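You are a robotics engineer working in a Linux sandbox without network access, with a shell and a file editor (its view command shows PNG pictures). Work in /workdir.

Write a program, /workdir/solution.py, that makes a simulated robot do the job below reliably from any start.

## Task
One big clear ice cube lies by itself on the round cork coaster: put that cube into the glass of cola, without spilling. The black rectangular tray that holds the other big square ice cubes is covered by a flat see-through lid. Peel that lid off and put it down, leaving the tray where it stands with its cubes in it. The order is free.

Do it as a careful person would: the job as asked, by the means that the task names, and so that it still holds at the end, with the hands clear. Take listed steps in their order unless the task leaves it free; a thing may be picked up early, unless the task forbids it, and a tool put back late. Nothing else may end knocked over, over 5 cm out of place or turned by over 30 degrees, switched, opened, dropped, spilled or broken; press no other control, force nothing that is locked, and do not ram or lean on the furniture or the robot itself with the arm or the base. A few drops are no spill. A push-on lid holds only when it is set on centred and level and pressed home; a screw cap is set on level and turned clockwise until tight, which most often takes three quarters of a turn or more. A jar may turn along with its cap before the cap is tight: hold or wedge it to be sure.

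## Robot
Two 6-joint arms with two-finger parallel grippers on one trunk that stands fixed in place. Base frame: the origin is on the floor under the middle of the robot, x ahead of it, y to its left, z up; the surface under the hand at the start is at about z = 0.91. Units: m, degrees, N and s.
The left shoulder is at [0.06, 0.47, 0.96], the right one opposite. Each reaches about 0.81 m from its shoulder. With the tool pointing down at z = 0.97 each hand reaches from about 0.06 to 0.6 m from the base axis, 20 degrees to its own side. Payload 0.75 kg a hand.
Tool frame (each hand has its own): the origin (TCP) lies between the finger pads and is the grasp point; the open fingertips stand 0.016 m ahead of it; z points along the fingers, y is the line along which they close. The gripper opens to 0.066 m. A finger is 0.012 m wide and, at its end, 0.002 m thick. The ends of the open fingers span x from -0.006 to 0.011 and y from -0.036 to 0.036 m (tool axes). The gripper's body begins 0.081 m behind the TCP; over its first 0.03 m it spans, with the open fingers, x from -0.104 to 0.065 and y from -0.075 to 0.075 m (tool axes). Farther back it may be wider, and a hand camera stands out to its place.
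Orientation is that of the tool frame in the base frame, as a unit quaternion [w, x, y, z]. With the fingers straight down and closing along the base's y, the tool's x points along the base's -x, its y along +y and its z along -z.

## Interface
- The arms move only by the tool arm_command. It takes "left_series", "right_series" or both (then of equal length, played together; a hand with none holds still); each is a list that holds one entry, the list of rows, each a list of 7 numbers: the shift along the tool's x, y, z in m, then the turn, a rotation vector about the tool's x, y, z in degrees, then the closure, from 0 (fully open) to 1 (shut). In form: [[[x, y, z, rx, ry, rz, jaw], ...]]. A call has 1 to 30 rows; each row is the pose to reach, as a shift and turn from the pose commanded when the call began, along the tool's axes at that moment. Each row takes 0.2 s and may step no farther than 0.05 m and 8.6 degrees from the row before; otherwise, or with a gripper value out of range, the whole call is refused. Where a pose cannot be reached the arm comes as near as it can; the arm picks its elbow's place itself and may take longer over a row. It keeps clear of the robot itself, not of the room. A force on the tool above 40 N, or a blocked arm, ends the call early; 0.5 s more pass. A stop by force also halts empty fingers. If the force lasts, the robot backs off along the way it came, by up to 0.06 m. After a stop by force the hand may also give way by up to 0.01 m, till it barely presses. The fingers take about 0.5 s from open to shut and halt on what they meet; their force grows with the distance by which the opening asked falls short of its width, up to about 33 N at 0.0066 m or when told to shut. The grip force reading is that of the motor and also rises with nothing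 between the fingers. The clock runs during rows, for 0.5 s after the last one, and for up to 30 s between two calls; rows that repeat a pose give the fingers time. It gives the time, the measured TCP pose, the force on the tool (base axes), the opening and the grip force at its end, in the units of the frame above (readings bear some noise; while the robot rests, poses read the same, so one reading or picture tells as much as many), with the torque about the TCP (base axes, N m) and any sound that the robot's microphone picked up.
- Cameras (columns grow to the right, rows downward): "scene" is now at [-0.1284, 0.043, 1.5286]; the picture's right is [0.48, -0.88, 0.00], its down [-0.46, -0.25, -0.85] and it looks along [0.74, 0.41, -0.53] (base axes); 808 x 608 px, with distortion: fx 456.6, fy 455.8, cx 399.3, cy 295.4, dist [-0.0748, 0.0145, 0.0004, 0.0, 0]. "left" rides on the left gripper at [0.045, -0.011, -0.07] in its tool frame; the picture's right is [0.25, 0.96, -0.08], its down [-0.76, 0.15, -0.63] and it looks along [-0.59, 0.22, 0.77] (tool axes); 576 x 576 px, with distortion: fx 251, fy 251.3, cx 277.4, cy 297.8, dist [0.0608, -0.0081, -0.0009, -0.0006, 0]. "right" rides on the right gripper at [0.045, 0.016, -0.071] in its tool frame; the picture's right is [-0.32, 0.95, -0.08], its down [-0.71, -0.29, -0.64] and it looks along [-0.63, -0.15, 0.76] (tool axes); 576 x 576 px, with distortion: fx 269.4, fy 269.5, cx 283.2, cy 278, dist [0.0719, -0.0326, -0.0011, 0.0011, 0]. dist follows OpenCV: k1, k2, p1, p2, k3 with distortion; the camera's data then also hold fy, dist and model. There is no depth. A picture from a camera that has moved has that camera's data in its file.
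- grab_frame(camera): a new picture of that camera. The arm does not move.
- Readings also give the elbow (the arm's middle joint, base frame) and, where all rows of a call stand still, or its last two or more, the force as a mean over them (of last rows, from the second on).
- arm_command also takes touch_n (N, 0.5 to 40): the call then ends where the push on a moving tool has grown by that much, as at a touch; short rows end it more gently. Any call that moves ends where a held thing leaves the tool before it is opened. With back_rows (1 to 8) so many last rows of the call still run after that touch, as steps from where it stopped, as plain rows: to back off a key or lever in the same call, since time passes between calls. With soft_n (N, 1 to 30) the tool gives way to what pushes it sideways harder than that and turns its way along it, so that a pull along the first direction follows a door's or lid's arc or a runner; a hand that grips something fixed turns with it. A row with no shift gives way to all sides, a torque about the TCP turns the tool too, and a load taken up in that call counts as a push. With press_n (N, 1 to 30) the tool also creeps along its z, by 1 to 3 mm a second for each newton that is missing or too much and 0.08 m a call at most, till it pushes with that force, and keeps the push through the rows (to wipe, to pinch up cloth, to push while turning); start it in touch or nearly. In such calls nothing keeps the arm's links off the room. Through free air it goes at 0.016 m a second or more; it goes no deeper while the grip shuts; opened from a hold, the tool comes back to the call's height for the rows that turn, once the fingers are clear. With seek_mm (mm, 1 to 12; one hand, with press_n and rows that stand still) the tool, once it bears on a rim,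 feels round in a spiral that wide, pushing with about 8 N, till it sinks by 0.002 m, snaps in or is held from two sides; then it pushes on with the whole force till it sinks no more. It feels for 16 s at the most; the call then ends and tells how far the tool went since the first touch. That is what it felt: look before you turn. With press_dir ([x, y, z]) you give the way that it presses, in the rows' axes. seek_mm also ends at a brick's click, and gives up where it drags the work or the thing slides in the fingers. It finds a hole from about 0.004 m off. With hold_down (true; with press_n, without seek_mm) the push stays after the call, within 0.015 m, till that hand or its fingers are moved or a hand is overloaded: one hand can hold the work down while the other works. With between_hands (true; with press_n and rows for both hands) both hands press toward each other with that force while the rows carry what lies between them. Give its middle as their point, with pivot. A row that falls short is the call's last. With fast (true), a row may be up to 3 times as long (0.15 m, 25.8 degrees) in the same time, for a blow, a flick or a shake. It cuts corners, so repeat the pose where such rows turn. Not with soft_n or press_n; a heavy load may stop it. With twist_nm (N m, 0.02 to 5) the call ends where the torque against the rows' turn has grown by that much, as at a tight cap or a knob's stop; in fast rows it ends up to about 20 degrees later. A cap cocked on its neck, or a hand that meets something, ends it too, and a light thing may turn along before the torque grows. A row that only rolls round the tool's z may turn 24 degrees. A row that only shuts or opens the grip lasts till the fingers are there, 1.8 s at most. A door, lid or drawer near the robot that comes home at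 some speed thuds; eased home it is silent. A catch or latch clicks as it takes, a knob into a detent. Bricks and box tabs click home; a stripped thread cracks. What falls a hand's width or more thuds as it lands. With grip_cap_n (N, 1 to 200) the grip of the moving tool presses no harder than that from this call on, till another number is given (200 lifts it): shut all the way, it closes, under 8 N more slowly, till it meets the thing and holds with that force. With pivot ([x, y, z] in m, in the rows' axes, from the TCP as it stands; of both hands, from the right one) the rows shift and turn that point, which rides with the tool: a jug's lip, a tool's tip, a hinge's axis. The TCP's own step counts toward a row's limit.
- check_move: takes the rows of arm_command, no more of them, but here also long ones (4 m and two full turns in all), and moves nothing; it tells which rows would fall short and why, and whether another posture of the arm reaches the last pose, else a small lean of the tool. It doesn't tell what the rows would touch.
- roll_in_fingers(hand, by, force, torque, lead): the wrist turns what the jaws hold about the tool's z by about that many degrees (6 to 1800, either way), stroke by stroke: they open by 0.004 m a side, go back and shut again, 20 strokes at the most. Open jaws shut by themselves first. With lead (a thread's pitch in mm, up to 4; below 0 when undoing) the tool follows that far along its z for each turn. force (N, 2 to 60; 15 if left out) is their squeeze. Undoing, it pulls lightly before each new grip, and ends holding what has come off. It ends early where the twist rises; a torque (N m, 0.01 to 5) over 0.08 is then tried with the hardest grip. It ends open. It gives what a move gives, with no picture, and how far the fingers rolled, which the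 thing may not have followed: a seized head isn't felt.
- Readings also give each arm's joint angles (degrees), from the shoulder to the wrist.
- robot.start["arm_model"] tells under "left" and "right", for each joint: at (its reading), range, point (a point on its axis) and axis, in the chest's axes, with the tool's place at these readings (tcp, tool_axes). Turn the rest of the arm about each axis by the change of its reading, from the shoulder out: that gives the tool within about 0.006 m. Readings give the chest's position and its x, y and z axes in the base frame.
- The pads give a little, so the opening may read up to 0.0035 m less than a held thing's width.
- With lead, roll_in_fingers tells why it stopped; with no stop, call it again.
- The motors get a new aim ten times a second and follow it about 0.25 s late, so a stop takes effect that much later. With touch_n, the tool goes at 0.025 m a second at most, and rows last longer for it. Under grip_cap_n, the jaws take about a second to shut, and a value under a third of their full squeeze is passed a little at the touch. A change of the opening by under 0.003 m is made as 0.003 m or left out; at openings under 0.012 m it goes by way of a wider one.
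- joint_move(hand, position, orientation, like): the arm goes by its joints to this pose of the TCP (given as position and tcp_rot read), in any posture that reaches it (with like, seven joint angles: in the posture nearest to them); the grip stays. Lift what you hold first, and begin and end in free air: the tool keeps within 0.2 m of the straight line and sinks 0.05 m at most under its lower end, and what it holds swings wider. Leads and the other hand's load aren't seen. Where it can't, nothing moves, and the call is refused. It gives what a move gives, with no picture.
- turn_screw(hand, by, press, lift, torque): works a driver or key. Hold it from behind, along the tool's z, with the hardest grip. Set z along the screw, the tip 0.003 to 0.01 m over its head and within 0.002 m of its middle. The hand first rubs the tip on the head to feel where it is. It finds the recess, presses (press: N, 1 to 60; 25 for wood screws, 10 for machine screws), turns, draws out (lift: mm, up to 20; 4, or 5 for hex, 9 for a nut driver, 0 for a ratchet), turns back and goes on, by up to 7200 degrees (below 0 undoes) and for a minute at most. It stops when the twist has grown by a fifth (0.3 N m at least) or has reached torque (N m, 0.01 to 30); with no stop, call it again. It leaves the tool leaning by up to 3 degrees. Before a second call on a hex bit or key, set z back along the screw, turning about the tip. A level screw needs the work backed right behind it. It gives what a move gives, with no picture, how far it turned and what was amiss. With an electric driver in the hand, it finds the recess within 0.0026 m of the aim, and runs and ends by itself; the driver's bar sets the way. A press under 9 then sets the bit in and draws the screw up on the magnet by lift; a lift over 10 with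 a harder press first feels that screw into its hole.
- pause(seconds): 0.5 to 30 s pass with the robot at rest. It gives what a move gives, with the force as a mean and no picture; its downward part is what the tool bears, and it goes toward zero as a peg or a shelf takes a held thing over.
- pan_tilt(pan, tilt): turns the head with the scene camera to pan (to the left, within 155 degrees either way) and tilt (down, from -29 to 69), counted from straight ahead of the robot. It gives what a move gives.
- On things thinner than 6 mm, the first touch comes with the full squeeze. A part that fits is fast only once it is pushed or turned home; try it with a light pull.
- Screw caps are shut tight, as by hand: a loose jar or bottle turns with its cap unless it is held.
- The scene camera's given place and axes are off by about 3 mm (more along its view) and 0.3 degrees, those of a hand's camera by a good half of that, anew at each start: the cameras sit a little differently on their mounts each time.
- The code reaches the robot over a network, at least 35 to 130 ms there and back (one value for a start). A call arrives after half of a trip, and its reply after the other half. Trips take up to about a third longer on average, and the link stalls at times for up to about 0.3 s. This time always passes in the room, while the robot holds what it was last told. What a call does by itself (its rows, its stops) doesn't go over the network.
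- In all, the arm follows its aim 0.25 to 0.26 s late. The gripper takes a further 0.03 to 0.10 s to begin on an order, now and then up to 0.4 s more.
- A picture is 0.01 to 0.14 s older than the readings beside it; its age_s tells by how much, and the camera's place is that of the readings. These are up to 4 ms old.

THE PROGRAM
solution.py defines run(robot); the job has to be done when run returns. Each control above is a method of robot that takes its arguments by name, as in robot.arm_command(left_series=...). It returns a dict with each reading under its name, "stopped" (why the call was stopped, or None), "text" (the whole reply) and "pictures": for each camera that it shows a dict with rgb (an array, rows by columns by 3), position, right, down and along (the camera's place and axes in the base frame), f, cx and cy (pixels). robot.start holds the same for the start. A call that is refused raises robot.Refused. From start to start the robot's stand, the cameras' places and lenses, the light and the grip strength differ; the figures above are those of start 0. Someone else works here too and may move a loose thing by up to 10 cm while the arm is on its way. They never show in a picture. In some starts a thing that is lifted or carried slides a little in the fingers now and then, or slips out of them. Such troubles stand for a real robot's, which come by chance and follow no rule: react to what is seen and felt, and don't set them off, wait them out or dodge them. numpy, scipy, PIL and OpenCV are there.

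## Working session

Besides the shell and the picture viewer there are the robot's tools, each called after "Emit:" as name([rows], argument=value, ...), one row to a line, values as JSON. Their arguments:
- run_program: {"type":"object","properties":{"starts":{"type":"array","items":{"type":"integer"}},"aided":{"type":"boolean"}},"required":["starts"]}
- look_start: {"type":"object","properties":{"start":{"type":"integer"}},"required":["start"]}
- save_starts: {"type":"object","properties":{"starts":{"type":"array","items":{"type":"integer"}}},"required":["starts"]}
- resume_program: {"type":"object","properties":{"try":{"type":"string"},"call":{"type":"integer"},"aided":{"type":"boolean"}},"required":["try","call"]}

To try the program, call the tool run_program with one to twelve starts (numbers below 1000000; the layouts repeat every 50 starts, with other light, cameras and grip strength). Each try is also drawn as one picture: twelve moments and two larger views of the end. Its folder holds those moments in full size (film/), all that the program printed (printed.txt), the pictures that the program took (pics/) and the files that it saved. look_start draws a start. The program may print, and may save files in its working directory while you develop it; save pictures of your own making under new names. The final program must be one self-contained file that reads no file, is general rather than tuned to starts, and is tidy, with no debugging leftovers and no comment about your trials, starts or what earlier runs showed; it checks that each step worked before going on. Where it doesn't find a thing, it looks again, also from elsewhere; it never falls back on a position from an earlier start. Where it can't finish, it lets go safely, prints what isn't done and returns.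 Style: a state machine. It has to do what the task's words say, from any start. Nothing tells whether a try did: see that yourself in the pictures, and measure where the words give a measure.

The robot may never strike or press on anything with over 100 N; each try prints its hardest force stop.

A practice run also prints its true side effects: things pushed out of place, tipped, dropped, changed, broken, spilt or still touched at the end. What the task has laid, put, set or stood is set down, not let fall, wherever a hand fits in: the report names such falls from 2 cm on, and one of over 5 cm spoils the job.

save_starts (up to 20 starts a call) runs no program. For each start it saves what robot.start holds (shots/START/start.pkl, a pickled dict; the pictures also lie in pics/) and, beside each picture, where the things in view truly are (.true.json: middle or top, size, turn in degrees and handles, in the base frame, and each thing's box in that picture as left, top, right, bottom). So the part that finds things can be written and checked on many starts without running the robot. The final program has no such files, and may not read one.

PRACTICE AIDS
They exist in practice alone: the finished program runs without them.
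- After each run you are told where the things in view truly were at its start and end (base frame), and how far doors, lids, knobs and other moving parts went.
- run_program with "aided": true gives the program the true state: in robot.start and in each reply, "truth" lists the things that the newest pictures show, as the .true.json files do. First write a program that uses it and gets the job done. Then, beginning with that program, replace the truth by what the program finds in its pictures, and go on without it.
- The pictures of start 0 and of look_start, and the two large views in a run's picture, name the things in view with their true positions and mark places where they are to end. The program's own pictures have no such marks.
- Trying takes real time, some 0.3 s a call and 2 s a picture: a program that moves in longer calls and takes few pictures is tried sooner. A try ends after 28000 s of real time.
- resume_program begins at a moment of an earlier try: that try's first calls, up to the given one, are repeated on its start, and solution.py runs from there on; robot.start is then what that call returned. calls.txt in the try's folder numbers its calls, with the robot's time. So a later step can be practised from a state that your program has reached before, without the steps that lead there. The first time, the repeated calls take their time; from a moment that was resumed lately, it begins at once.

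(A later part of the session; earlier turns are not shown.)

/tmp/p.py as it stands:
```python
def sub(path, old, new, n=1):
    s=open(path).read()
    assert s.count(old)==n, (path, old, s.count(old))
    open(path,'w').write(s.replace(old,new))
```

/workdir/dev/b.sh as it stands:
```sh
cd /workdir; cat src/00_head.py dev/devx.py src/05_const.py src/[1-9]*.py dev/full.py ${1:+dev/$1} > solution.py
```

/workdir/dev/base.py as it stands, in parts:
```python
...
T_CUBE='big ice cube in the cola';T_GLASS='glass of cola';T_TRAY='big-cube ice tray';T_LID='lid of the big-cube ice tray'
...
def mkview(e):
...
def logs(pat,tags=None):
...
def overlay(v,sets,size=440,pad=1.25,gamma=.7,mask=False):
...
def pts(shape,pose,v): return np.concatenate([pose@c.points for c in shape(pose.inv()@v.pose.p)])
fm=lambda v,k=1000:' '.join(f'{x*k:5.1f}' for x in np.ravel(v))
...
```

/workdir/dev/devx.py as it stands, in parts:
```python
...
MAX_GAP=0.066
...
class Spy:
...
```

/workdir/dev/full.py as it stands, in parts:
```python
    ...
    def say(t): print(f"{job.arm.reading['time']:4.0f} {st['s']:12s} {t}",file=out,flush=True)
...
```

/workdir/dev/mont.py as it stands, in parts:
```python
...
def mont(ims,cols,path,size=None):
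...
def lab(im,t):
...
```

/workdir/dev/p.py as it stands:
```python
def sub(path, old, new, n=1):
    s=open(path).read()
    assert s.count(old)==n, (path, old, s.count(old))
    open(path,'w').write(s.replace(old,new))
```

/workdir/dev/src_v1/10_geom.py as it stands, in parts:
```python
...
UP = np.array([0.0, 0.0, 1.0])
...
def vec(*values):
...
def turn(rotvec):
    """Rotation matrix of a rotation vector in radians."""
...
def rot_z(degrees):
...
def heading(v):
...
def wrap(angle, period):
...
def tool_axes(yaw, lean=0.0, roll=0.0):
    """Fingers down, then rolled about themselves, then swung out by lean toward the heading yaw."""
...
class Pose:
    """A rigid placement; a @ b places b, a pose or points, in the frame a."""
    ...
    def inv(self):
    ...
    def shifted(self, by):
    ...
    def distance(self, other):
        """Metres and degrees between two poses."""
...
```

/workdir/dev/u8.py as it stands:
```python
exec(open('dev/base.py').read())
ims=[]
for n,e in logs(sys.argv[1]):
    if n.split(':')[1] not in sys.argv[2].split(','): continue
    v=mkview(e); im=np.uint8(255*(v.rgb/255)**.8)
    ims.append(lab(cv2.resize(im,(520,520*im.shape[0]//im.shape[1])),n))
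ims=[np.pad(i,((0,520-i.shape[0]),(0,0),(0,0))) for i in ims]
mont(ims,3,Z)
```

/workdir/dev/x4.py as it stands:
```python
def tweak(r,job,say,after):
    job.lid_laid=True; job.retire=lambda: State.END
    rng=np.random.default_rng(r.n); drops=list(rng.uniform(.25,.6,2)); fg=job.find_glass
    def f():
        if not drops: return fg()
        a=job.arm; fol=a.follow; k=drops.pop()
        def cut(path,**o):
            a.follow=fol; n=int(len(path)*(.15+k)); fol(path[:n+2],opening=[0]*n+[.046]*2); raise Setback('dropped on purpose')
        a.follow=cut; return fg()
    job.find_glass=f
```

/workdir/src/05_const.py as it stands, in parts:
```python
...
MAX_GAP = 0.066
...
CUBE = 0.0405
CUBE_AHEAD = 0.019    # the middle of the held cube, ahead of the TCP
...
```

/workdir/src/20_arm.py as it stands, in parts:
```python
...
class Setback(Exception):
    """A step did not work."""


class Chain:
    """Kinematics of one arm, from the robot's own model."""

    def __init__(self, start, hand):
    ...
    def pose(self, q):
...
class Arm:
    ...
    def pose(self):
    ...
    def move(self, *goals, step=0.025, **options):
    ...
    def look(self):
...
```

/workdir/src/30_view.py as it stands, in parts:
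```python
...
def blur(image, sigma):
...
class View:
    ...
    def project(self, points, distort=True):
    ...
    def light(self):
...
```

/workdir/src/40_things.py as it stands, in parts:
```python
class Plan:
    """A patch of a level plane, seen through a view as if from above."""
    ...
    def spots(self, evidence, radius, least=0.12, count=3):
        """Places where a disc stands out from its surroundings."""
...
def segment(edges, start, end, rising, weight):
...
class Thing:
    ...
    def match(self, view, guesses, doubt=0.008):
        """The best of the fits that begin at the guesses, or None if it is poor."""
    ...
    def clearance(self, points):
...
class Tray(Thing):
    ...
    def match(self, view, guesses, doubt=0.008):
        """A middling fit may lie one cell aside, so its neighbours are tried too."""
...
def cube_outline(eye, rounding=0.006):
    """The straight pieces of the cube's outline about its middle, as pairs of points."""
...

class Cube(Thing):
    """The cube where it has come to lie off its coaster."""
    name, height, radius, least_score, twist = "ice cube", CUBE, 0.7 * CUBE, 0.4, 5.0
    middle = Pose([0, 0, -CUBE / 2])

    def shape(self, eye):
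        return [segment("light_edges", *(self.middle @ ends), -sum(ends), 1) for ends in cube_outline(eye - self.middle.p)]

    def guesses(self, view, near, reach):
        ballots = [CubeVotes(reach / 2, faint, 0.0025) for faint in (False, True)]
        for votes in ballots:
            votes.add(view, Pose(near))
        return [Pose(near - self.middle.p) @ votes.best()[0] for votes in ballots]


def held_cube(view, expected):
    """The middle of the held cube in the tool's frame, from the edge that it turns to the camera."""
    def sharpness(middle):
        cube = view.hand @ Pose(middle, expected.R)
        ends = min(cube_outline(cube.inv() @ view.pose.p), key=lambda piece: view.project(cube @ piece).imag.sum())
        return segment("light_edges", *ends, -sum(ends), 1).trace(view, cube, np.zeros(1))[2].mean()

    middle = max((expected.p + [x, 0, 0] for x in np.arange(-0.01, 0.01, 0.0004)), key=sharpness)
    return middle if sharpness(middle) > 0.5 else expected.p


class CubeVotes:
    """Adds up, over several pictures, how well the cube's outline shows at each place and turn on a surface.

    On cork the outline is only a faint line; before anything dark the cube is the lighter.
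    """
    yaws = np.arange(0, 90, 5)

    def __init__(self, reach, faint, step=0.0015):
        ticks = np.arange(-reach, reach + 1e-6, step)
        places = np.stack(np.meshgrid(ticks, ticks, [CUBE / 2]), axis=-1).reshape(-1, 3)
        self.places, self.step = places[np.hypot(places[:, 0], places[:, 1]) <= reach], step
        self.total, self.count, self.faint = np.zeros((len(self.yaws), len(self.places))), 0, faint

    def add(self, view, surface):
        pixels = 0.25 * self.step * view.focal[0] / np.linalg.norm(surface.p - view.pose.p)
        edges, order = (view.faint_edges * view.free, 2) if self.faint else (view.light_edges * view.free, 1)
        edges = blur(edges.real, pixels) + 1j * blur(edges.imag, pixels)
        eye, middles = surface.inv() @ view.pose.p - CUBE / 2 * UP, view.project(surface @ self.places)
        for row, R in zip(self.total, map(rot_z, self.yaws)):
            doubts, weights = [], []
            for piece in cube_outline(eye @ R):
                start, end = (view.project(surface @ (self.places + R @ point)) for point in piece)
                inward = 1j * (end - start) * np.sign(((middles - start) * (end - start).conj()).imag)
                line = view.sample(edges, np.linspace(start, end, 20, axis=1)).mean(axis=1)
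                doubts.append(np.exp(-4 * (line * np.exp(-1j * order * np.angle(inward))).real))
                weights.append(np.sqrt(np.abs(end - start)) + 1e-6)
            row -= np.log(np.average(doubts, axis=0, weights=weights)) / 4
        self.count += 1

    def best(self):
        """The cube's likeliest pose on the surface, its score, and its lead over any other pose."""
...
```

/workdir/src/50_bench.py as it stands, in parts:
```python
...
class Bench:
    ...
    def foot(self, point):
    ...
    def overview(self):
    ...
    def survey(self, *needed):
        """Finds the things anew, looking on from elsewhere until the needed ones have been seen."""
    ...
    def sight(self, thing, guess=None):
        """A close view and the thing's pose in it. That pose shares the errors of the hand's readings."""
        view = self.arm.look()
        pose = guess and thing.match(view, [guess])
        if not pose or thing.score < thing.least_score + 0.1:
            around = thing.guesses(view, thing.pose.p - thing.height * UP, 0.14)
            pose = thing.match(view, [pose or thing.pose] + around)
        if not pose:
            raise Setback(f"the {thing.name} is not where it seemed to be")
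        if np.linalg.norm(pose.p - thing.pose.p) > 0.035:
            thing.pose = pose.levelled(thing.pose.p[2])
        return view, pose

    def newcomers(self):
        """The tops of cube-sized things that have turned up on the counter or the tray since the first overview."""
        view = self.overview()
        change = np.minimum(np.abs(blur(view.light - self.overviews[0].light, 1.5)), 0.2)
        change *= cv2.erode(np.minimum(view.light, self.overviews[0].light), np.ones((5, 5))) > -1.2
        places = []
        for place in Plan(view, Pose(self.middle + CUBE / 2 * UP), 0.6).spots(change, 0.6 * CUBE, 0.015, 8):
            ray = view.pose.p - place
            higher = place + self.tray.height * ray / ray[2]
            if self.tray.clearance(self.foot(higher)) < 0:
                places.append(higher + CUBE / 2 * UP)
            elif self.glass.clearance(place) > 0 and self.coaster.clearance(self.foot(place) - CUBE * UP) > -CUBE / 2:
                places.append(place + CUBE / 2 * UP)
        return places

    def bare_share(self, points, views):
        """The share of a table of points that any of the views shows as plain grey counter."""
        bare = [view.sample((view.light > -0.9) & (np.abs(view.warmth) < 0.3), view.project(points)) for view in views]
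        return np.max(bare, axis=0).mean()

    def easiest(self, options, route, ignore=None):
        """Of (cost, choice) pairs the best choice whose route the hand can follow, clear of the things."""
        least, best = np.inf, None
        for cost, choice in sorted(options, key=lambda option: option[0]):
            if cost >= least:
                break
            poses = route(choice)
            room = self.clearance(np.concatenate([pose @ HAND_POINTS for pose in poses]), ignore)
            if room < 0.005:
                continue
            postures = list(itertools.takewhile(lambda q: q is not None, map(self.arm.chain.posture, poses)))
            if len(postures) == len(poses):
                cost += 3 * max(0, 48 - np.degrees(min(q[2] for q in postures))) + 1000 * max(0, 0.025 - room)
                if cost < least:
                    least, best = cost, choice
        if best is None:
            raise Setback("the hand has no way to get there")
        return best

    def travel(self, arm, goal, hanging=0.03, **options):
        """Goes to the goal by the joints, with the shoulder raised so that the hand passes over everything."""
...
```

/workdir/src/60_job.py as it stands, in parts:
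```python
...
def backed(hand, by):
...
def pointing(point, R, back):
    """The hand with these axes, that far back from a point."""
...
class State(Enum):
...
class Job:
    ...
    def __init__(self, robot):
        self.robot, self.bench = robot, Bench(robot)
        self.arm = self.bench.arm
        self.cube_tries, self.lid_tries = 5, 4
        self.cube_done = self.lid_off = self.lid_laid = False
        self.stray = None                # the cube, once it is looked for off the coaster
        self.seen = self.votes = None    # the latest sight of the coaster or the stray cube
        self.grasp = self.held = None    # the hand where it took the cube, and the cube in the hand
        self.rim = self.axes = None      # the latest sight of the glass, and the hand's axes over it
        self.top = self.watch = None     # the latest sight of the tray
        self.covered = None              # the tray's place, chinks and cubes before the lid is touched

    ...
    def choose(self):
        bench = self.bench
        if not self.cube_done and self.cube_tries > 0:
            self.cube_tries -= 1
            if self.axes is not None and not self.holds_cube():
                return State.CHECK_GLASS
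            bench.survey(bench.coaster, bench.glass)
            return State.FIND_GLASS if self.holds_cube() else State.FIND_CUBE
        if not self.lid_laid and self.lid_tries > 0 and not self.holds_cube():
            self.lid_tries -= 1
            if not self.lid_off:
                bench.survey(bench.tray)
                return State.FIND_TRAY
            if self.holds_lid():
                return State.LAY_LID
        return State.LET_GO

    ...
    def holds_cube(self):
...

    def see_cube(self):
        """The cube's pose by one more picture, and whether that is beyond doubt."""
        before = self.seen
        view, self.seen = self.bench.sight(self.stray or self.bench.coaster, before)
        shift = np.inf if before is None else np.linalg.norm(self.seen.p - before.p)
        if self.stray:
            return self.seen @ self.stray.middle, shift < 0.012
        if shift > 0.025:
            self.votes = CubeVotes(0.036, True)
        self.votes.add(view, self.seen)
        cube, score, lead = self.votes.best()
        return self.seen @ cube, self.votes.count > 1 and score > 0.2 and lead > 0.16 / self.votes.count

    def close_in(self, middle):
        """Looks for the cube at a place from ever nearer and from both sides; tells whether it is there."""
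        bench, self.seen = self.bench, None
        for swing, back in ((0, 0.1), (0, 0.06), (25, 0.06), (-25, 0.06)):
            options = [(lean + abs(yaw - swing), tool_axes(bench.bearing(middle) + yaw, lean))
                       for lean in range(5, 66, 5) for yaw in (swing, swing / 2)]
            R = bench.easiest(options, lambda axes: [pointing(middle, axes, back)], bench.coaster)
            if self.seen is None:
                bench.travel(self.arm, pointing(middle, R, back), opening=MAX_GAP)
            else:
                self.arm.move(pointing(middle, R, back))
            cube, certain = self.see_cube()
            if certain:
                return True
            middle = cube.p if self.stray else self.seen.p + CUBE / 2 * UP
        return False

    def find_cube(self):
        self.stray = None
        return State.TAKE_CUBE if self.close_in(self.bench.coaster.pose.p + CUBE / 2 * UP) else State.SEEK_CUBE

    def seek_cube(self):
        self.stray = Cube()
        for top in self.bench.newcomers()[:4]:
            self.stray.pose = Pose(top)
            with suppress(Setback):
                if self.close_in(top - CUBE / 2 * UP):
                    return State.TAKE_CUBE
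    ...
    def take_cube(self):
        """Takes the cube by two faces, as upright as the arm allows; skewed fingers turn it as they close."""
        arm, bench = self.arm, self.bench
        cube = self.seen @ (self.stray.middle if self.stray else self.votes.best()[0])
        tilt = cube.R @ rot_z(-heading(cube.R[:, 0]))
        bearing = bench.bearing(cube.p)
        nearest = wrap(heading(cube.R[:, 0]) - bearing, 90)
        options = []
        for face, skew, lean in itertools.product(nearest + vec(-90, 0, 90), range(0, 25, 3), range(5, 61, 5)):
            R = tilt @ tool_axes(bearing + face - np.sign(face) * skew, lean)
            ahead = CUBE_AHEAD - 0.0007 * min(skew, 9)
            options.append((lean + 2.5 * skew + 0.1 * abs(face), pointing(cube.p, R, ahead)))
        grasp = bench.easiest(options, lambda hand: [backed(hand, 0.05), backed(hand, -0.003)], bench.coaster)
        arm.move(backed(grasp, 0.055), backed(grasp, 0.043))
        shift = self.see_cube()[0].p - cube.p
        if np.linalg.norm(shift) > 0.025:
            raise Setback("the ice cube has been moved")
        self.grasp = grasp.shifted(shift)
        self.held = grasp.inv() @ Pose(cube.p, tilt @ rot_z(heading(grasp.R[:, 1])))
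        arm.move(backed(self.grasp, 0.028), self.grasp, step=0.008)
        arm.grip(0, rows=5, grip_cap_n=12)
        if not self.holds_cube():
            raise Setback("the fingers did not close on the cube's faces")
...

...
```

View /workdir/pics/z.png

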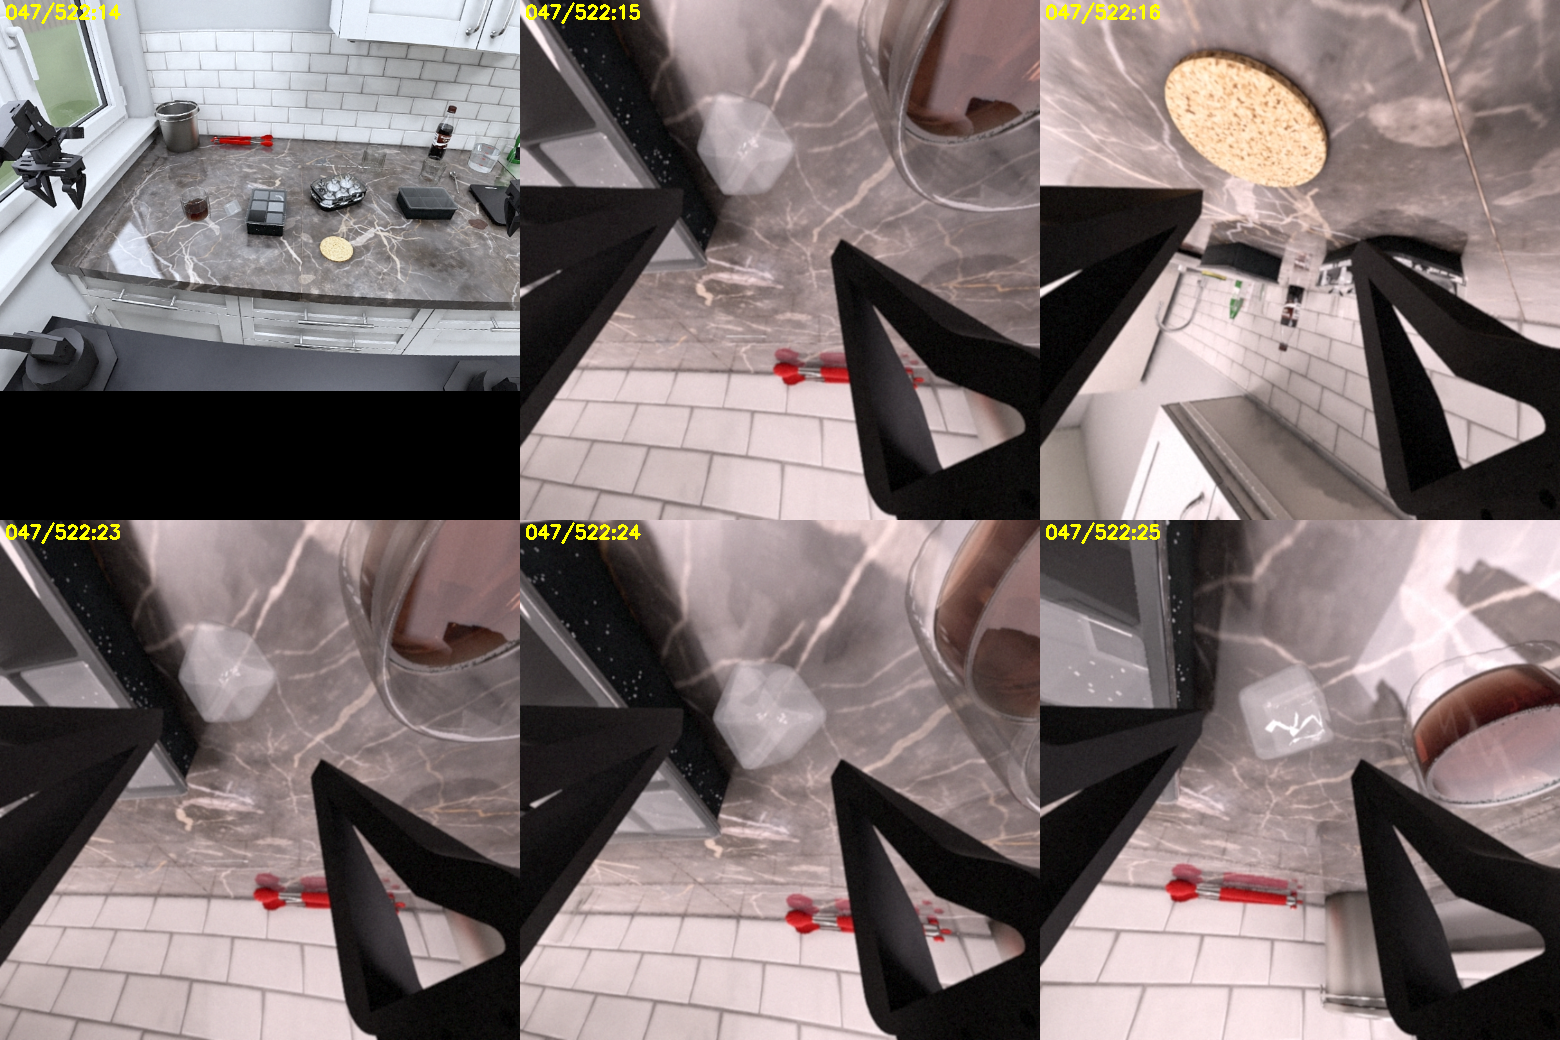

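```bash
cd /workdir && cat > /tmp/e.py <<'EOF'
exec(open('/workdir/dev/p.py').read())
J='src/60_job.py'; T='src/40_things.py'; B='src/50_bench.py'
def between(path,a,b,new):
    s=open(path).read(); i=s.index(a); j=s.index(b,i); open(path,'w').write(s[:i]+new+s[j:])
between(T,'class Cube(Thing):','def held_cube(','''class StrayCube(Thing):
    """The cube off its coaster, on a face or on one of its blunt edges. Its frame lies in its middle."""
    name, height, least_score, twist = "ice cube", CUBE / 2, 0.45, 10.0

    def shape(self, eye):
        return [segment("light_edges", *ends, -sum(ends), 1) for ends in cube_outline(eye)]

    def guesses(self, view, near, reach):
        places = Plan(view, Pose(near + self.height * UP), 0.6 * reach).spots(view.light.clip(-0.7), CUBE / 2, 0.05)
        turns = [rot_z(yaw) for yaw in range(0, 90, 30)]
        turns += [rot_z(yaw) @ turn([np.pi / 4, 0, 0]) for yaw in range(0, 180, 30)]
        return [Pose(place, R) for place in places for R in turns]


''')
between(B,'    def newcomers(self):','    def bare_share(','''    def newcomers(self):
        """Where cube-sized things have turned up since the first overview, about the way from coaster to glass."""
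        view, first = self.overview(), self.overviews[0]
        change = np.minimum(np.abs(blur(view.light - first.light - np.median(view.light - first.light), 1.5)), 0.3)
        way, places = np.linspace(self.coaster.pose.p, self.glass.pose.p, 10), []
        for place in Plan(view, Pose(self.middle + CUBE / 2 * UP), 0.6).spots(change, 0.6 * CUBE, 0.015, 30):
            ray = view.pose.p - place
            on_tray = place + self.tray.height * ray / ray[2]
            if self.tray.clearance(self.foot(on_tray)) < 0:
                places.append(on_tray)
            if np.linalg.norm(way - place, axis=1).min() < 0.18 and self.clearance(place, self.coaster) > 0:
                places.append(place)
        return places

''')
between(J,'        if not self.cube_done and self.cube_tries > 0:','            bench.survey(bench.coaster','''        if self.axes is not None and not self.holds_cube():
            return State.CHECK_GLASS
        if not self.cube_done and self.cube_tries > 0:
            self.cube_tries -= 1
''')
between(J,'    def see_cube(self):','        arm.move(backed(self.grasp, 0.028)','''    def see_cube(self):
        """Places the cube by one more picture and tells whether that is beyond doubt."""
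        before = self.seen
        view, self.seen = self.bench.sight(self.stray or self.bench.coaster, before)
        shift = np.inf if before is None else np.linalg.norm(self.seen.p - before.p)
        if self.stray:
            self.cube = self.seen
            return shift < 0.012
        if shift > 0.025:
            self.votes = CubeVotes()
        self.votes.add(view, self.seen)
        on_coaster, score, lead = self.votes.best()
        self.cube, count = self.seen @ on_coaster, self.votes.count
        return count > 1 and score > 0.1 + 0.2 / count and lead > 0.16 / count

    def close_in(self, middle):
        """Looks for the cube at a place from ever nearer and from both sides; tells whether it is there."""
        bench, self.seen = self.bench, None
        for swing, back in ((0, 0.1), (0, 0.06), (25, 0.06), (-25, 0.06)):
            options = [(lean + abs(yaw - swing), pointing(middle, tool_axes(bench.bearing(middle) + yaw, lean), back))
                       for lean in range(5, 66, 5) for yaw in (swing, swing / 2)]
            post = bench.easiest(options, lambda hand: [hand], bench.coaster)
            if self.seen is None:
                bench.travel(self.arm, post, opening=MAX_GAP)
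            else:
                self.arm.move(post)
            if self.see_cube():
                return True
            middle = self.cube.p if self.stray else self.seen.p + CUBE / 2 * UP
        return False

    def find_cube(self):
        self.stray = None
        return State.TAKE_CUBE if self.close_in(self.bench.coaster.pose.p + CUBE / 2 * UP) else State.SEEK_CUBE

    def seek_cube(self):
        self.stray = StrayCube()
        for place in self.bench.newcomers()[:4]:
            self.stray.pose = Pose(place)
            with suppress(OutOfSight):
                if self.close_in(place):
                    return State.TAKE_CUBE
        raise Setback("the ice cube is nowhere to be seen")

    def take_cube(self):
        """Takes the cube by two faces, as upright as the arm allows; skewed fingers go deeper and turn it."""
        arm, bench, cube = self.arm, self.bench, self.cube
        level = np.eye(3) if self.stray else self.seen.R
        bearing = bench.bearing(cube.p)
        faces = [wrap(heading(axis) + quarter - bearing, 360)
                 for axis in cube.R.T if abs(axis[2]) < 0.4 for quarter in (-90, 90)]
        options = []
        for face, skew, lean in itertools.product(faces, range(0, 25, 3), range(5, 61, 5)):
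            R = level @ tool_axes(bearing + face - np.sign(face) * skew, lean)
            ahead = CUBE_AHEAD - 0.0007 * min(skew, 9)
            options.append((lean + 2.5 * skew + 0.1 * abs(face), pointing(cube.p, R, ahead)))
        grasp = bench.easiest(options, lambda hand: [backed(hand, 0.05), backed(hand, -0.003)], bench.coaster)
        arm.move(backed(grasp, 0.055), backed(grasp, 0.043))
        self.see_cube()
        metres, degrees = cube.distance(self.cube)
        if metres > 0.025 or abs(wrap(degrees, 90)) > 20:
            raise Setback("the ice cube does not lie as it seemed to")
        self.grasp = grasp.shifted(self.cube.p - cube.p)
        x, _, z = min(cube.R.T @ grasp.R, key=lambda axis: abs(axis[1]))
        self.held = Pose(grasp.inv() @ cube.p, turn([0, np.arctan2(x, z), 0]))
''')
sub(J,'''        self.seen = self.votes = None    # the latest sight of the coaster or the stray cube
''','''        self.seen = self.votes = None    # the latest sight of the coaster or the stray cube
        self.cube = None                 # the cube's pose by that sight
''')
sub('src/20_arm.py','''    """A step did not work."""
''','''    """A step did not work."""


class OutOfSight(Setback):
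    """A thing is not where it was looked for, or the hand has no way there."""
''')
sub(B,'raise Setback(f"the {thing.name} is not where','raise OutOfSight(f"the {thing.name} is not where')
sub(B,'raise Setback("the hand has no way','raise OutOfSight("the hand has no way')
for f in (J,B,'src/20_arm.py'):
    s=open(f).read().replace('OutOfSight','DeadEnd'); open(f,'w').write(s)
between(T,'class CubeVotes:','        eye, middles =','''class CubeVotes:
    """Adds up, over several pictures, how well the cube's faint outline shows at each place and turn on the cork."""
    yaws, reach, step = np.arange(0, 90, 5), 0.036, 0.0015

    def __init__(self):
        ticks = np.arange(-self.reach, self.reach + 1e-6, self.step)
        places = np.stack(np.meshgrid(ticks, ticks, [CUBE / 2]), axis=-1).reshape(-1, 3)
        self.places = places[np.hypot(places[:, 0], places[:, 1]) <= self.reach]
        self.total, self.count = np.zeros((len(self.yaws), len(self.places))), 0

    def add(self, view, surface):
        pixels = 0.25 * self.step * view.focal[0] / np.linalg.norm(surface.p - view.pose.p)
        edges = view.faint_edges * view.free
        edges = blur(edges.real, pixels) + 1j * blur(edges.imag, pixels)
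''')
sub(T,'        eye, middles = surface.inv() @ view.pose.p - CUBE / 2 * UP, view.project(surface @ self.places)\n','        eye = surface.inv() @ view.pose.p - CUBE / 2 * UP\n')
sub(T,'                inward = 1j * (end - start) * np.sign(((middles - start) * (end - start).conj()).imag)\n','')
sub(T,'np.exp(-4 * (line * np.exp(-1j * order * np.angle(inward))).real)','np.exp(4 * (line * np.exp(-2j * np.angle(end - start))).real)')
sub(J,'self.cube_tries, self.lid_tries = 5, 4','self.cube_tries, self.lid_tries = 7, 5')
EOF
python3 /tmp/e.py; sed -n '/^def between/,/^between/p' /tmp/e.py | head -2 >> dev/p.py; sh dev/b.sh x4.py;  cat > dev/u9.py <<'EOF'
exec(open('dev/base.py').read())
ims=[]
for n,e in logs(sys.argv[1],'seek_cube,take_cube'):
    T=e['truth']
    if e['cam']!='left' or e['tag']=='take_cube' and np.linalg.norm((vec(*T[T_CUBE]['centre'])-T['coaster']['centre'])[:2])<.03: continue
    v=mkview(e); c=StrayCube(); c.least_score=0; p=vec(*T[T_CUBE]['centre']); look=v.hand@[0,0,.08]; there=np.linalg.norm(look-p)<.06
    near=(p if there else vec(*look[:2],p[2]))+[.015,.005,-CUBE/2]; t0=time.time()
    P=c.match(v,c.guesses(v,near,.14))
    if P is None: print(n,there,None); continue
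    print(n,there,f'{c.score:.2f}',fm(P.p-p),np.abs(P.R[2]).round(1),T[T_CUBE]['tilt'],f'{time.time()-t0:.1f}s')
    ims.append(lab(overlay(v,[(pts(c.shape,P,v),(0,255,0))],size=260,pad=2.2),n))
mont(ims[:30],6,Z)
EOF
python3 dev/u9.py '047*'
```

```text
047/522:15 True 0.76   4.0  -0.5   0.3 [0.  0.7 0.7] 45 1.2s
047/522:16 False 0.39 -129.2 -281.1  -1.6 [0.1 0.7 0.7] 45 1.2s
047/522:23 True 0.75   3.3  -1.1   0.4 [0.  0.7 0.7] 45 1.2s
047/522:24 True 0.77   2.1  -1.1   1.4 [0.  0.7 0.7] 45 1.1s
047/522:25 True 0.77   4.4  -0.2  -0.3 [0.  0.7 0.7] 45 1.0s
```

```bash
cd /workdir && sed -i 's|"ice cube", CUBE / 2, 0.45, 10.0|"ice cube", CUBE / 2, 0.48, 10.0|' src/40_things.py && sed -i 's/uniform(.25,.6,2)/uniform(.05,.55,2)/' dev/x4.py && sh dev/b.sh x4.py && cat > dev/s4.sh <<'EOF'
for d in /workdir/runs/$1*; do echo "== ${d##*start}"; grep -E '!!!| new |sight ice cube| ice [-0-9]|take_cube +g[0-5]' $d/say.txt | sed -E 's/ +/ /g; s/cube in tool //; s/ \| cube-rim.*//' | cut -c1-170 | awk '/take_cube g/{if(p)next;p=1} !/take_cube g/{p=0} {print}'; done
EOF
```

```text
(no output)
```

Emit:
run_program(starts=[500,507,524,532], aided=true)

```text
start 500: the program ran to its end; ended at 556 s after 297 calls; force stops 0; side effects: cola glass tipped; spilled 129 ml or g; cola glass was pushed out of place; something was spilt; picture: runs/048_start500/film.png
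truly, at the start (base frame, m): big ice cube in the cola middle [0.426, 0.105, 0.937], turned -68.0 degrees; glass of cola middle [0.463, 0.526, 0.956], turned -66.0 degrees; big-cube ice tray middle [0.514, 0.311, 0.936], turned 7.0 degrees; lid of the big-cube ice tray middle [0.514, 0.311, 0.961], turned 7.0 degrees; coaster middle [0.426, 0.105, 0.913], turned -68.0 degrees; kitchen scale tare button middle [0.66, -0.563, 0.929], slid to -0.0 (shut 0.0, open 0.002)
truly, at the end (base frame, m): big ice cube in the cola middle [0.629, 0.383, 0.931], turned -109.0 degrees; glass of cola middle [0.433, 0.5, 0.951], turned -32.0 degrees; big-cube ice tray middle [0.514, 0.311, 0.936], turned 7.0 degrees; lid of the big-cube ice tray middle [0.514, 0.311, 0.961], turned 7.0 degrees; left unit drawer middle [0.445, 0.627, 0.78], slid to 0.0 (shut 0.0, open 0.475)
truly, parts that move: kitchen scale tare button slides from 0 (shut) to 2 (open) mm: -0 at the start, -0 to -0 on the way, -0 at the end; left unit drawer slides from 0 (shut) to 475 (open) mm: 0 at the start, 0 to 0 on the way, 0 at the end; top drawer unit drawer slides from 0 (shut) to 475 (open) mm: 0 at the start, 0 to 0 on the way, 0 at the end; second drawer unit drawer slides from 0 (shut) to 475 (open) mm: 0 at the start, 0 to 0 on the way, 0 at the end; ice bucket handle turns from 93 (shut) to -93 (open) degrees: 93 at the start, 93 to 93 on the way, 93 at the end
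FIND_GLASS: dropped on purpose
TAKE_CUBE: the ice cube does not lie as it seemed to
SEEK_CUBE: the ice cube is nowhere to be seen
SEEK_CUBE: the ice cube is nowhere to be seen
SEEK_CUBE: the ice cube is nowhere to be seen
SEEK_CUBE: the ice cube is nowhere to be seen
FIND_GLASS: dropped on purpose
Not done: the ice cube is not in the cola.

start 507: the program ran to its end; ended at 186 s after 100 calls; force stops 0; side effects: none; picture: runs/048_start507/film.png
truly, at the start (base frame, m): big ice cube in the cola middle [0.436, -0.084, 0.937], turned -81.0 degrees; glass of cola middle [0.453, 0.307, 0.957], turned -92.0 degrees; big-cube ice tray middle [0.524, 0.119, 0.937], turned 6.0 degrees; lid of the big-cube ice tray middle [0.524, 0.119, 0.961], turned 6.0 degrees; lid of the spare ice tray middle [0.67, -0.388, 0.962], turned -80.0 degrees; spare ice tray middle [0.67, -0.388, 0.937], turned -80.0 degrees; coaster middle [0.436, -0.084, 0.914], turned -81.0 degrees
truly, at the end (base frame, m): glass of cola middle [0.453, 0.307, 0.957], turned -91.0 degrees; big-cube ice tray middle [0.524, 0.119, 0.937], turned 6.0 degrees; lid of the big-cube ice tray middle [0.524, 0.119, 0.961], turned 6.0 degrees; left unit drawer middle [0.456, 0.435, 0.781], slid to 0.0 (shut 0.0, open 0.475); coaster middle [0.436, -0.084, 0.914], turned -81.0 degrees; lid of the spare ice tray middle [0.67, -0.388, 0.962], turned -80.0 degrees
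truly, parts that move: left unit drawer slides from 0 (shut) to 475 (open) mm: 0 at the start, 0 to 0 on the way, 0 at the end; top drawer unit drawer slides from 0 (shut) to 475 (open) mm: 0 at the start, 0 to 0 on the way, 0 at the end; second drawer unit drawer slides from 0 (shut) to 475 (open) mm: 0 at the start, 0 to 0 on the way, 0 at the end
FIND_GLASS: dropped on purpose
FIND_GLASS: dropped on purpose

start 524: the program ran to its end; ended at 262 s after 127 calls; force stops 0; side effects: none; picture: runs/048_start524/film.png
truly, at the start (base frame, m): big ice cube in the cola middle [0.406, -0.158, 0.928], turned -108.0 degrees; glass of cola middle [0.472, 0.261, 0.948], turned -75.0 degrees; big-cube ice tray middle [0.527, 0.037, 0.927], turned -4.0 degrees; lid of the spare ice tray middle [0.584, -0.488, 0.952], turned -90.0 degrees; lid of the big-cube ice tray middle [0.527, 0.037, 0.952], turned -4.0 degrees; spare ice tray middle [0.584, -0.488, 0.927], turned -90.0 degrees; coaster middle [0.406, -0.158, 0.905], turned -108.0 degrees
truly, at the end (base frame, m): big ice cube in the cola middle [0.474, 0.267, 0.952], turned -117.0 degrees; glass of cola middle [0.472, 0.261, 0.948], turned -75.0 degrees; big-cube ice tray middle [0.527, 0.037, 0.927], turned -4.0 degrees; lid of the big-cube ice tray middle [0.527, 0.037, 0.952], turned -4.0 degrees; left unit drawer middle [0.514, 0.36, 0.771], slid to 0.0 (shut 0.0, open 0.475); lid of the spare ice tray middle [0.584, -0.488, 0.952], turned -90.0 degrees; spare ice tray middle [0.584, -0.488, 0.927], turned -90.0 degrees; coaster middle [0.406, -0.158, 0.905], turned -108.0 degrees
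truly, parts that move: window handle turns from 0 (shut) to 90 (open) degrees: 0 at the start, 0 to 0 on the way, 0 at the end; top drawer unit drawer slides from 0 (shut) to 475 (open) mm: 0 at the start, 0 to 0 on the way, 0 at the end; second drawer unit drawer slides from 0 (shut) to 475 (open) mm: 0 at the start, 0 to 0 on the way, 0 at the end; left unit drawer slides from 0 (shut) to 475 (open) mm: 0 at the start, 0 to 0 on the way, 0 at the end
FIND_GLASS: dropped on purpose
FIND_GLASS: dropped on purpose
SEEK_CUBE: the ice cube is nowhere to be seen

start 532: the program ran to its end; ended at 128 s after 68 calls; force stops 0; side effects: none; picture: runs/048_start532/film.png
truly, at the start (base frame, m): big ice cube in the cola middle [0.443, 0.114, 0.938], turned -97.0 degrees; glass of cola middle [0.553, 0.51, 0.958], turned -105.0 degrees; big-cube ice tray middle [0.58, 0.295, 0.937], turned -6.0 degrees; kitchen scale tare button middle [0.524, -0.59, 0.931], slid to -0.0 (shut 0.0, open 0.002); lid of the big-cube ice tray middle [0.58, 0.295, 0.962], turned -6.0 degrees; coaster middle [0.443, 0.114, 0.914], turned -97.0 degrees; kitchen scale middle [0.616, -0.545, 0.921], turned -96.0 degrees; right unit drawer middle [0.464, -0.439, 0.781], slid to 0.0 (shut 0.0, open 0.475); lid of the spare ice tray middle [0.611, -0.232, 0.962], turned -92.0 degrees; spare ice tray middle [0.611, -0.232, 0.937], turned -92.0 degrees
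truly, at the end (base frame, m): big ice cube in the cola middle [0.558, 0.51, 0.962], turned 46.0 degrees; glass of cola middle [0.553, 0.51, 0.958], turned -105.0 degrees; big-cube ice tray middle [0.58, 0.295, 0.937], turned -6.0 degrees; lid of the big-cube ice tray middle [0.58, 0.295, 0.962], turned -6.0 degrees; left unit drawer middle [0.584, 0.618, 0.781], slid to 0.0 (shut 0.0, open 0.475); kitchen scale tare button middle [0.524, -0.59, 0.931], slid to -0.0 (shut 0.0, open 0.002); kitchen scale middle [0.616, -0.545, 0.921], turned -96.0 degrees; right unit drawer middle [0.464, -0.439, 0.781], slid to 0.0 (shut 0.0, open 0.475); coaster middle [0.443, 0.114, 0.914], turned -97.0 degrees
truly, parts that move: kitchen scale tare button slides from 0 (shut) to 2 (open) mm: -0 at the start, -0 to -0 on the way, -0 at the end; right unit drawer slides from 0 (shut) to 475 (open) mm: 0 at the start, 0 to 0 on the way, 0 at the end; top drawer unit drawer slides from 0 (shut) to 475 (open) mm: 0 at the start, 0 to 0 on the way, 0 at the end; second drawer unit drawer slides from 0 (shut) to 475 (open) mm: 0 at the start, 0 to 0 on the way, 0 at the end; left unit drawer slides from 0 (shut) to 475 (open) mm: 0 at the start, 0 to 0 on the way, 0 at the end
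FIND_GLASS: dropped on purpose
FIND_GLASS: dropped on purpose
```

```bash
cd /workdir && bash dev/s4.sh 048
```

```text
== 500
 26 take_cube g40.6 el66 F1 -4 -2 17 y2 t0 lean 3
 31 find_glass !!! Setback('dropped on purpose')
 40 check_glass ice -0.11
 63 seek_cube new 484 473 922 | 454 119 922 | 409 110 922 true [0.47, 0.455, 0.931] #13
 67 seek_cube sight ice cube 0.73 err -2 3 -24 #14
 71 seek_cube sight ice cube 0.78 err 1 -2 -24 #15
 78 take_cube sight ice cube 0.74 err -0 0 -20 #16
 78 take_cube !!! Setback('the ice cube does not lie as it seemed to')
 141 seek_cube new 586 425 922 | 577 602 922 | 457 119 922 | 283 143 922 | 331 497 922 | 511 416 922 | 409 200 922 | 490 587 922 | 406 503 922 | 355 134 922 | 307 461 922
 164 seek_cube !!! Setback('the ice cube is nowhere to be seen')
 223 seek_cube new 583 425 922 | 283 143 922 | 577 602 922 | 457 119 922 | 511 416 922 | 331 497 922 | 406 197 922 | 490 587 922 | 406 503 922 | 307 461 922 | 436 395 922
 235 seek_cube sight ice cube 0.52 err -271 -298 -21 #60
 238 seek_cube sight ice cube 0.52 err -333 -264 -27 #61
 241 seek_cube sight ice cube 0.50 err -324 -311 -17 #62
 246 seek_cube sight ice cube 0.49 err -266 -270 -43 #63
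 262 seek_cube !!! Setback('the ice cube is nowhere to be seen')
 322 seek_cube new 586 425 922 | 580 602 922 | 460 119 922 | 283 143 922 | 406 200 922 | 574 137 922 | 511 416 922 | 331 497 922 | 490 587 922 | 409 503 922 | 355 134 922
 344 seek_cube !!! Setback('the ice cube is nowhere to be seen')
 403 seek_cube new 586 428 921 | 280 143 921 | 409 200 921 | 574 602 921 | 511 419 921 | 331 497 921 | 490 590 921 | 457 119 921 | 352 143 921 | 406 503 921 | 436 395 921
 414 seek_cube sight ice cube 0.60 err -273 -307 -20 #109
 417 seek_cube sight ice cube 0.48 err -334 -277 -36 #110
 427 seek_cube sight ice cube 0.53 err -60 -283 -37 #112
 437 seek_cube !!! Setback('the ice cube is nowhere to be seen')
 496 seek_cube new 586 425 921 | 577 602 921 | 280 143 921 | 511 416 921 | 409 200 921 | 331 497 921 | 436 395 921 | 457 119 921 | 490 587 921 | 352 143 921 | 406 503 921
 514 seek_cube sight ice cube 0.59 err -273 -306 -20 #136
 517 seek_cube sight ice cube 0.51 err -333 -274 -29 #137
 528 seek_cube sight ice cube 0.88 err -2 3 -18 #139
 531 seek_cube sight ice cube 0.92 err -2 1 -18 #140
 535 take_cube sight ice cube 0.74 err 1 2 -21 #141
 541 take_cube g40.6 el88 F5 3 -0 16 y2 t91 lean 5
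 547 find_glass !!! Setback('dropped on purpose')
 556 check_glass ice 0.20
== 507
 28 take_cube g40.5 el54 F0 1 4 12 y0 t0 lean 40
 32 find_glass !!! Setback('dropped on purpose')
 41 check_glass ice 0.02
 67 seek_cube new 463 -37 934 | 451 -88 934 true [0.448, -0.046, 0.937] #13
 77 seek_cube sight ice cube 0.70 err 2 -5 -20 #15
 80 seek_cube sight ice cube 0.73 err 2 -5 -21 #16
 83 take_cube sight ice cube 0.68 err 1 -4 -24 #17
 89 take_cube g40.5 el48 F-0 2 3 13 y-0 t1 lean 30
 93 find_glass !!! Setback('dropped on purpose')
 101 check_glass ice 0.00
 128 seek_cube new 466 2 934 | 451 -79 934 true [0.457, -0.003, 0.932] #24
 133 seek_cube sight ice cube 0.59 err 5 -4 -24 #25
 136 seek_cube sight ice cube 0.61 err 3 -4 -22 #26
 138 take_cube sight ice cube 0.59 err 3 -4 -22 #27
 143 take_cube g40.5 el48 F4 6 3 15 y0 t1 lean 20
 186 check_glass ice 2.11
== 524
 34 take_cube g40.6 el51 F1 -2 -4 9 y-2 t0 lean 59
 39 find_glass !!! Setback('dropped on purpose')
 48 check_glass ice -0.08
 78 seek_cube new 479 26 972 | 522 26 972 | 436 -166 921 | 556 -142 921 true [0.486, 0.021, 0.975] #13
 83 seek_cube sight ice cube 0.50 err 2 2 -24 #14
 86 seek_cube sight ice cube 0.58 err 2 3 -22 #15
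 88 take_cube sight ice cube 0.62 err 2 4 -23 #16
 94 take_cube g40.6 el50 F3 -1 -2 15 y-1 t1 lean 25
 98 find_glass !!! Setback('dropped on purpose')
 105 check_glass ice -0.09
 135 seek_cube new 476 23 972 | 522 26 972 | 436 -166 921 | 556 -148 921 | 529 281 921 true [0.484, 0.02, 0.975] #23
 140 seek_cube sight ice cube 0.48 err -21 8 -15 #24
 143 seek_cube sight ice cube 0.55 err 28 48 -45 #25
 147 seek_cube sight ice cube 0.49 err -25 6 -26 #26
 152 seek_cube sight ice cube 0.62 err 12 63 -36 #27
 157 seek_cube sight ice cube 0.65 err 36 61 -25 #28
 160 seek_cube sight ice cube 0.56 err 20 58 -46 #29
 163 seek_cube sight ice cube 0.56 err 13 49 -18 #30
 178 seek_cube !!! Setback('the ice cube is nowhere to be seen')
 215 seek_cube new 481 26 972 | 528 26 972 | 436 -166 921 | 559 -139 921 | 511 290 921 true [0.492, 0.022, 0.975] #39
 220 seek_cube sight ice cube 0.55 err 2 2 -24 #40
 222 seek_cube sight ice cube 0.50 err 2 2 -23 #41
 225 take_cube sight ice cube 0.58 err 1 2 -22 #42
 232 take_cube g40.6 el51 F7 -2 -1 13 y-1 t1 lean 25
 262 check_glass ice 2.85
== 532
 25 take_cube g40.5 el63 F8 1 4 16 y-0 t0 lean 5
 29 find_glass !!! Setback('dropped on purpose')
 38 check_glass ice -0.11
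 61 take_cube g40.5 el63 F-0 2 3 14 y-0 t0 lean 5
 65 find_glass !!! Setback('dropped on purpose')
 74 check_glass ice -0.11
 97 take_cube g40.5 el63 F1 -0 3 15 y-0 t0 lean 5
 128 check_glass ice 2.58
```

```bash
cd /workdir && awk '$1>60 && $1<100' runs/048_start500/say.txt | cut -c1-130; cat > /tmp/g.py <<'EOF'
exec(open('dev/base.py').read())
for n,e in list(logs('048_start500'))[13:19]:
    t=e['truth'][T_GLASS]; print(n,e['tag'],t['centre'],t['tilt'],e['read']['left_position'],mkview(e).hand and heading(-mkview(e).hand.R[:,0]))
EOF
python3 /tmp/g.py; python3 dev/u8.py 048_start500 14,15,16,17
```

```text
  63 seek_cube    g65.5 el93 F7 cube in tool -189 -17 231 y-23 t90 lean 0 | cube-rim 7 -71 -72
  63 seek_cube    new 484 473 922 | 454 119 922 | 409 110 922 true [0.47, 0.455, 0.931] #13
  67 seek_cube    g65.5 el88 F0 cube in tool 16 -19 92 y-23 t90 lean 6 | cube-rim 7 -71 -72
  67 seek_cube    sight ice cube 0.73 err -2 3 -24 #14
  71 seek_cube    g65.5 el134 F10 cube in tool 4 -4 64 y-21 t90 lean 41 | cube-rim 29 -65 -97
  71 seek_cube    sight ice cube 0.78 err 1 -2 -24 #15
  76 take_cube    g65.5 el88 F-3 cube in tool 12 -5 63 y16 t90 lean 14 | cube-rim 29 -48 -112
  78 take_cube    g65.5 el88 F7 cube in tool 43 -19 54 y25 t90 lean 5 | cube-rim 50 -65 -110
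  78 take_cube    sight ice cube 0.74 err -0 0 -20 #16
  78 take_cube    !!! Setback('the ice cube does not lie as it seemed to')
  84 back_off     g65.5 el82 F-8 cube in tool 42 -22 95 y19 t90 lean 5 | cube-rim 50 -64 -83
  89 choose       g65.5 el93 F7 cube in tool -146 -117 213 y6 t90 lean 1 | cube-rim 50 -64 -83
  92 choose       g65.5 el93 F8 cube in tool -219 -62 230 y25 t90 lean 0 | cube-rim 50 -64 -83
  92 choose       spot ice tray head 0.62 err 2 8 -8 r0.0 #17
  92 choose       spot glass of cola head 0.33 NO r41.2 #17
  92 choose       spot coaster head 1.07 err -1 7 -8 r48.0 #17
  92 choose       spot glass of cola hand 0.39 NO r41.2 #18
  92 choose       spot glass of cola head 0.34 NO r41.2 #19
  92 choose       spot glass of cola head 0.34 NO r41.2 #20
048/500:13 seek_cube [0.463, 0.526, 0.956] 0 [0.2796, 0.4711, 1.1605] None
048/500:14 seek_cube [0.463, 0.526, 0.956] 0 [0.4774, 0.474, 1.0244] 0.4488346600961237
048/500:15 seek_cube [0.441, 0.52, 0.967] 23 [0.4304, 0.4602, 0.9815] -3.003393674625071
048/500:16 take_cube [0.444, 0.475, 0.964] 61 [0.4712, 0.4455, 0.9882] 96.56556423199902
048/500:17 choose [0.448, 0.472, 0.951] 87 [0.2786, 0.47, 1.1608] None
048/500:18 choose [0.448, 0.472, 0.951] 87 [0.2786, 0.47, 1.1608] 0.11470611204379476
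```

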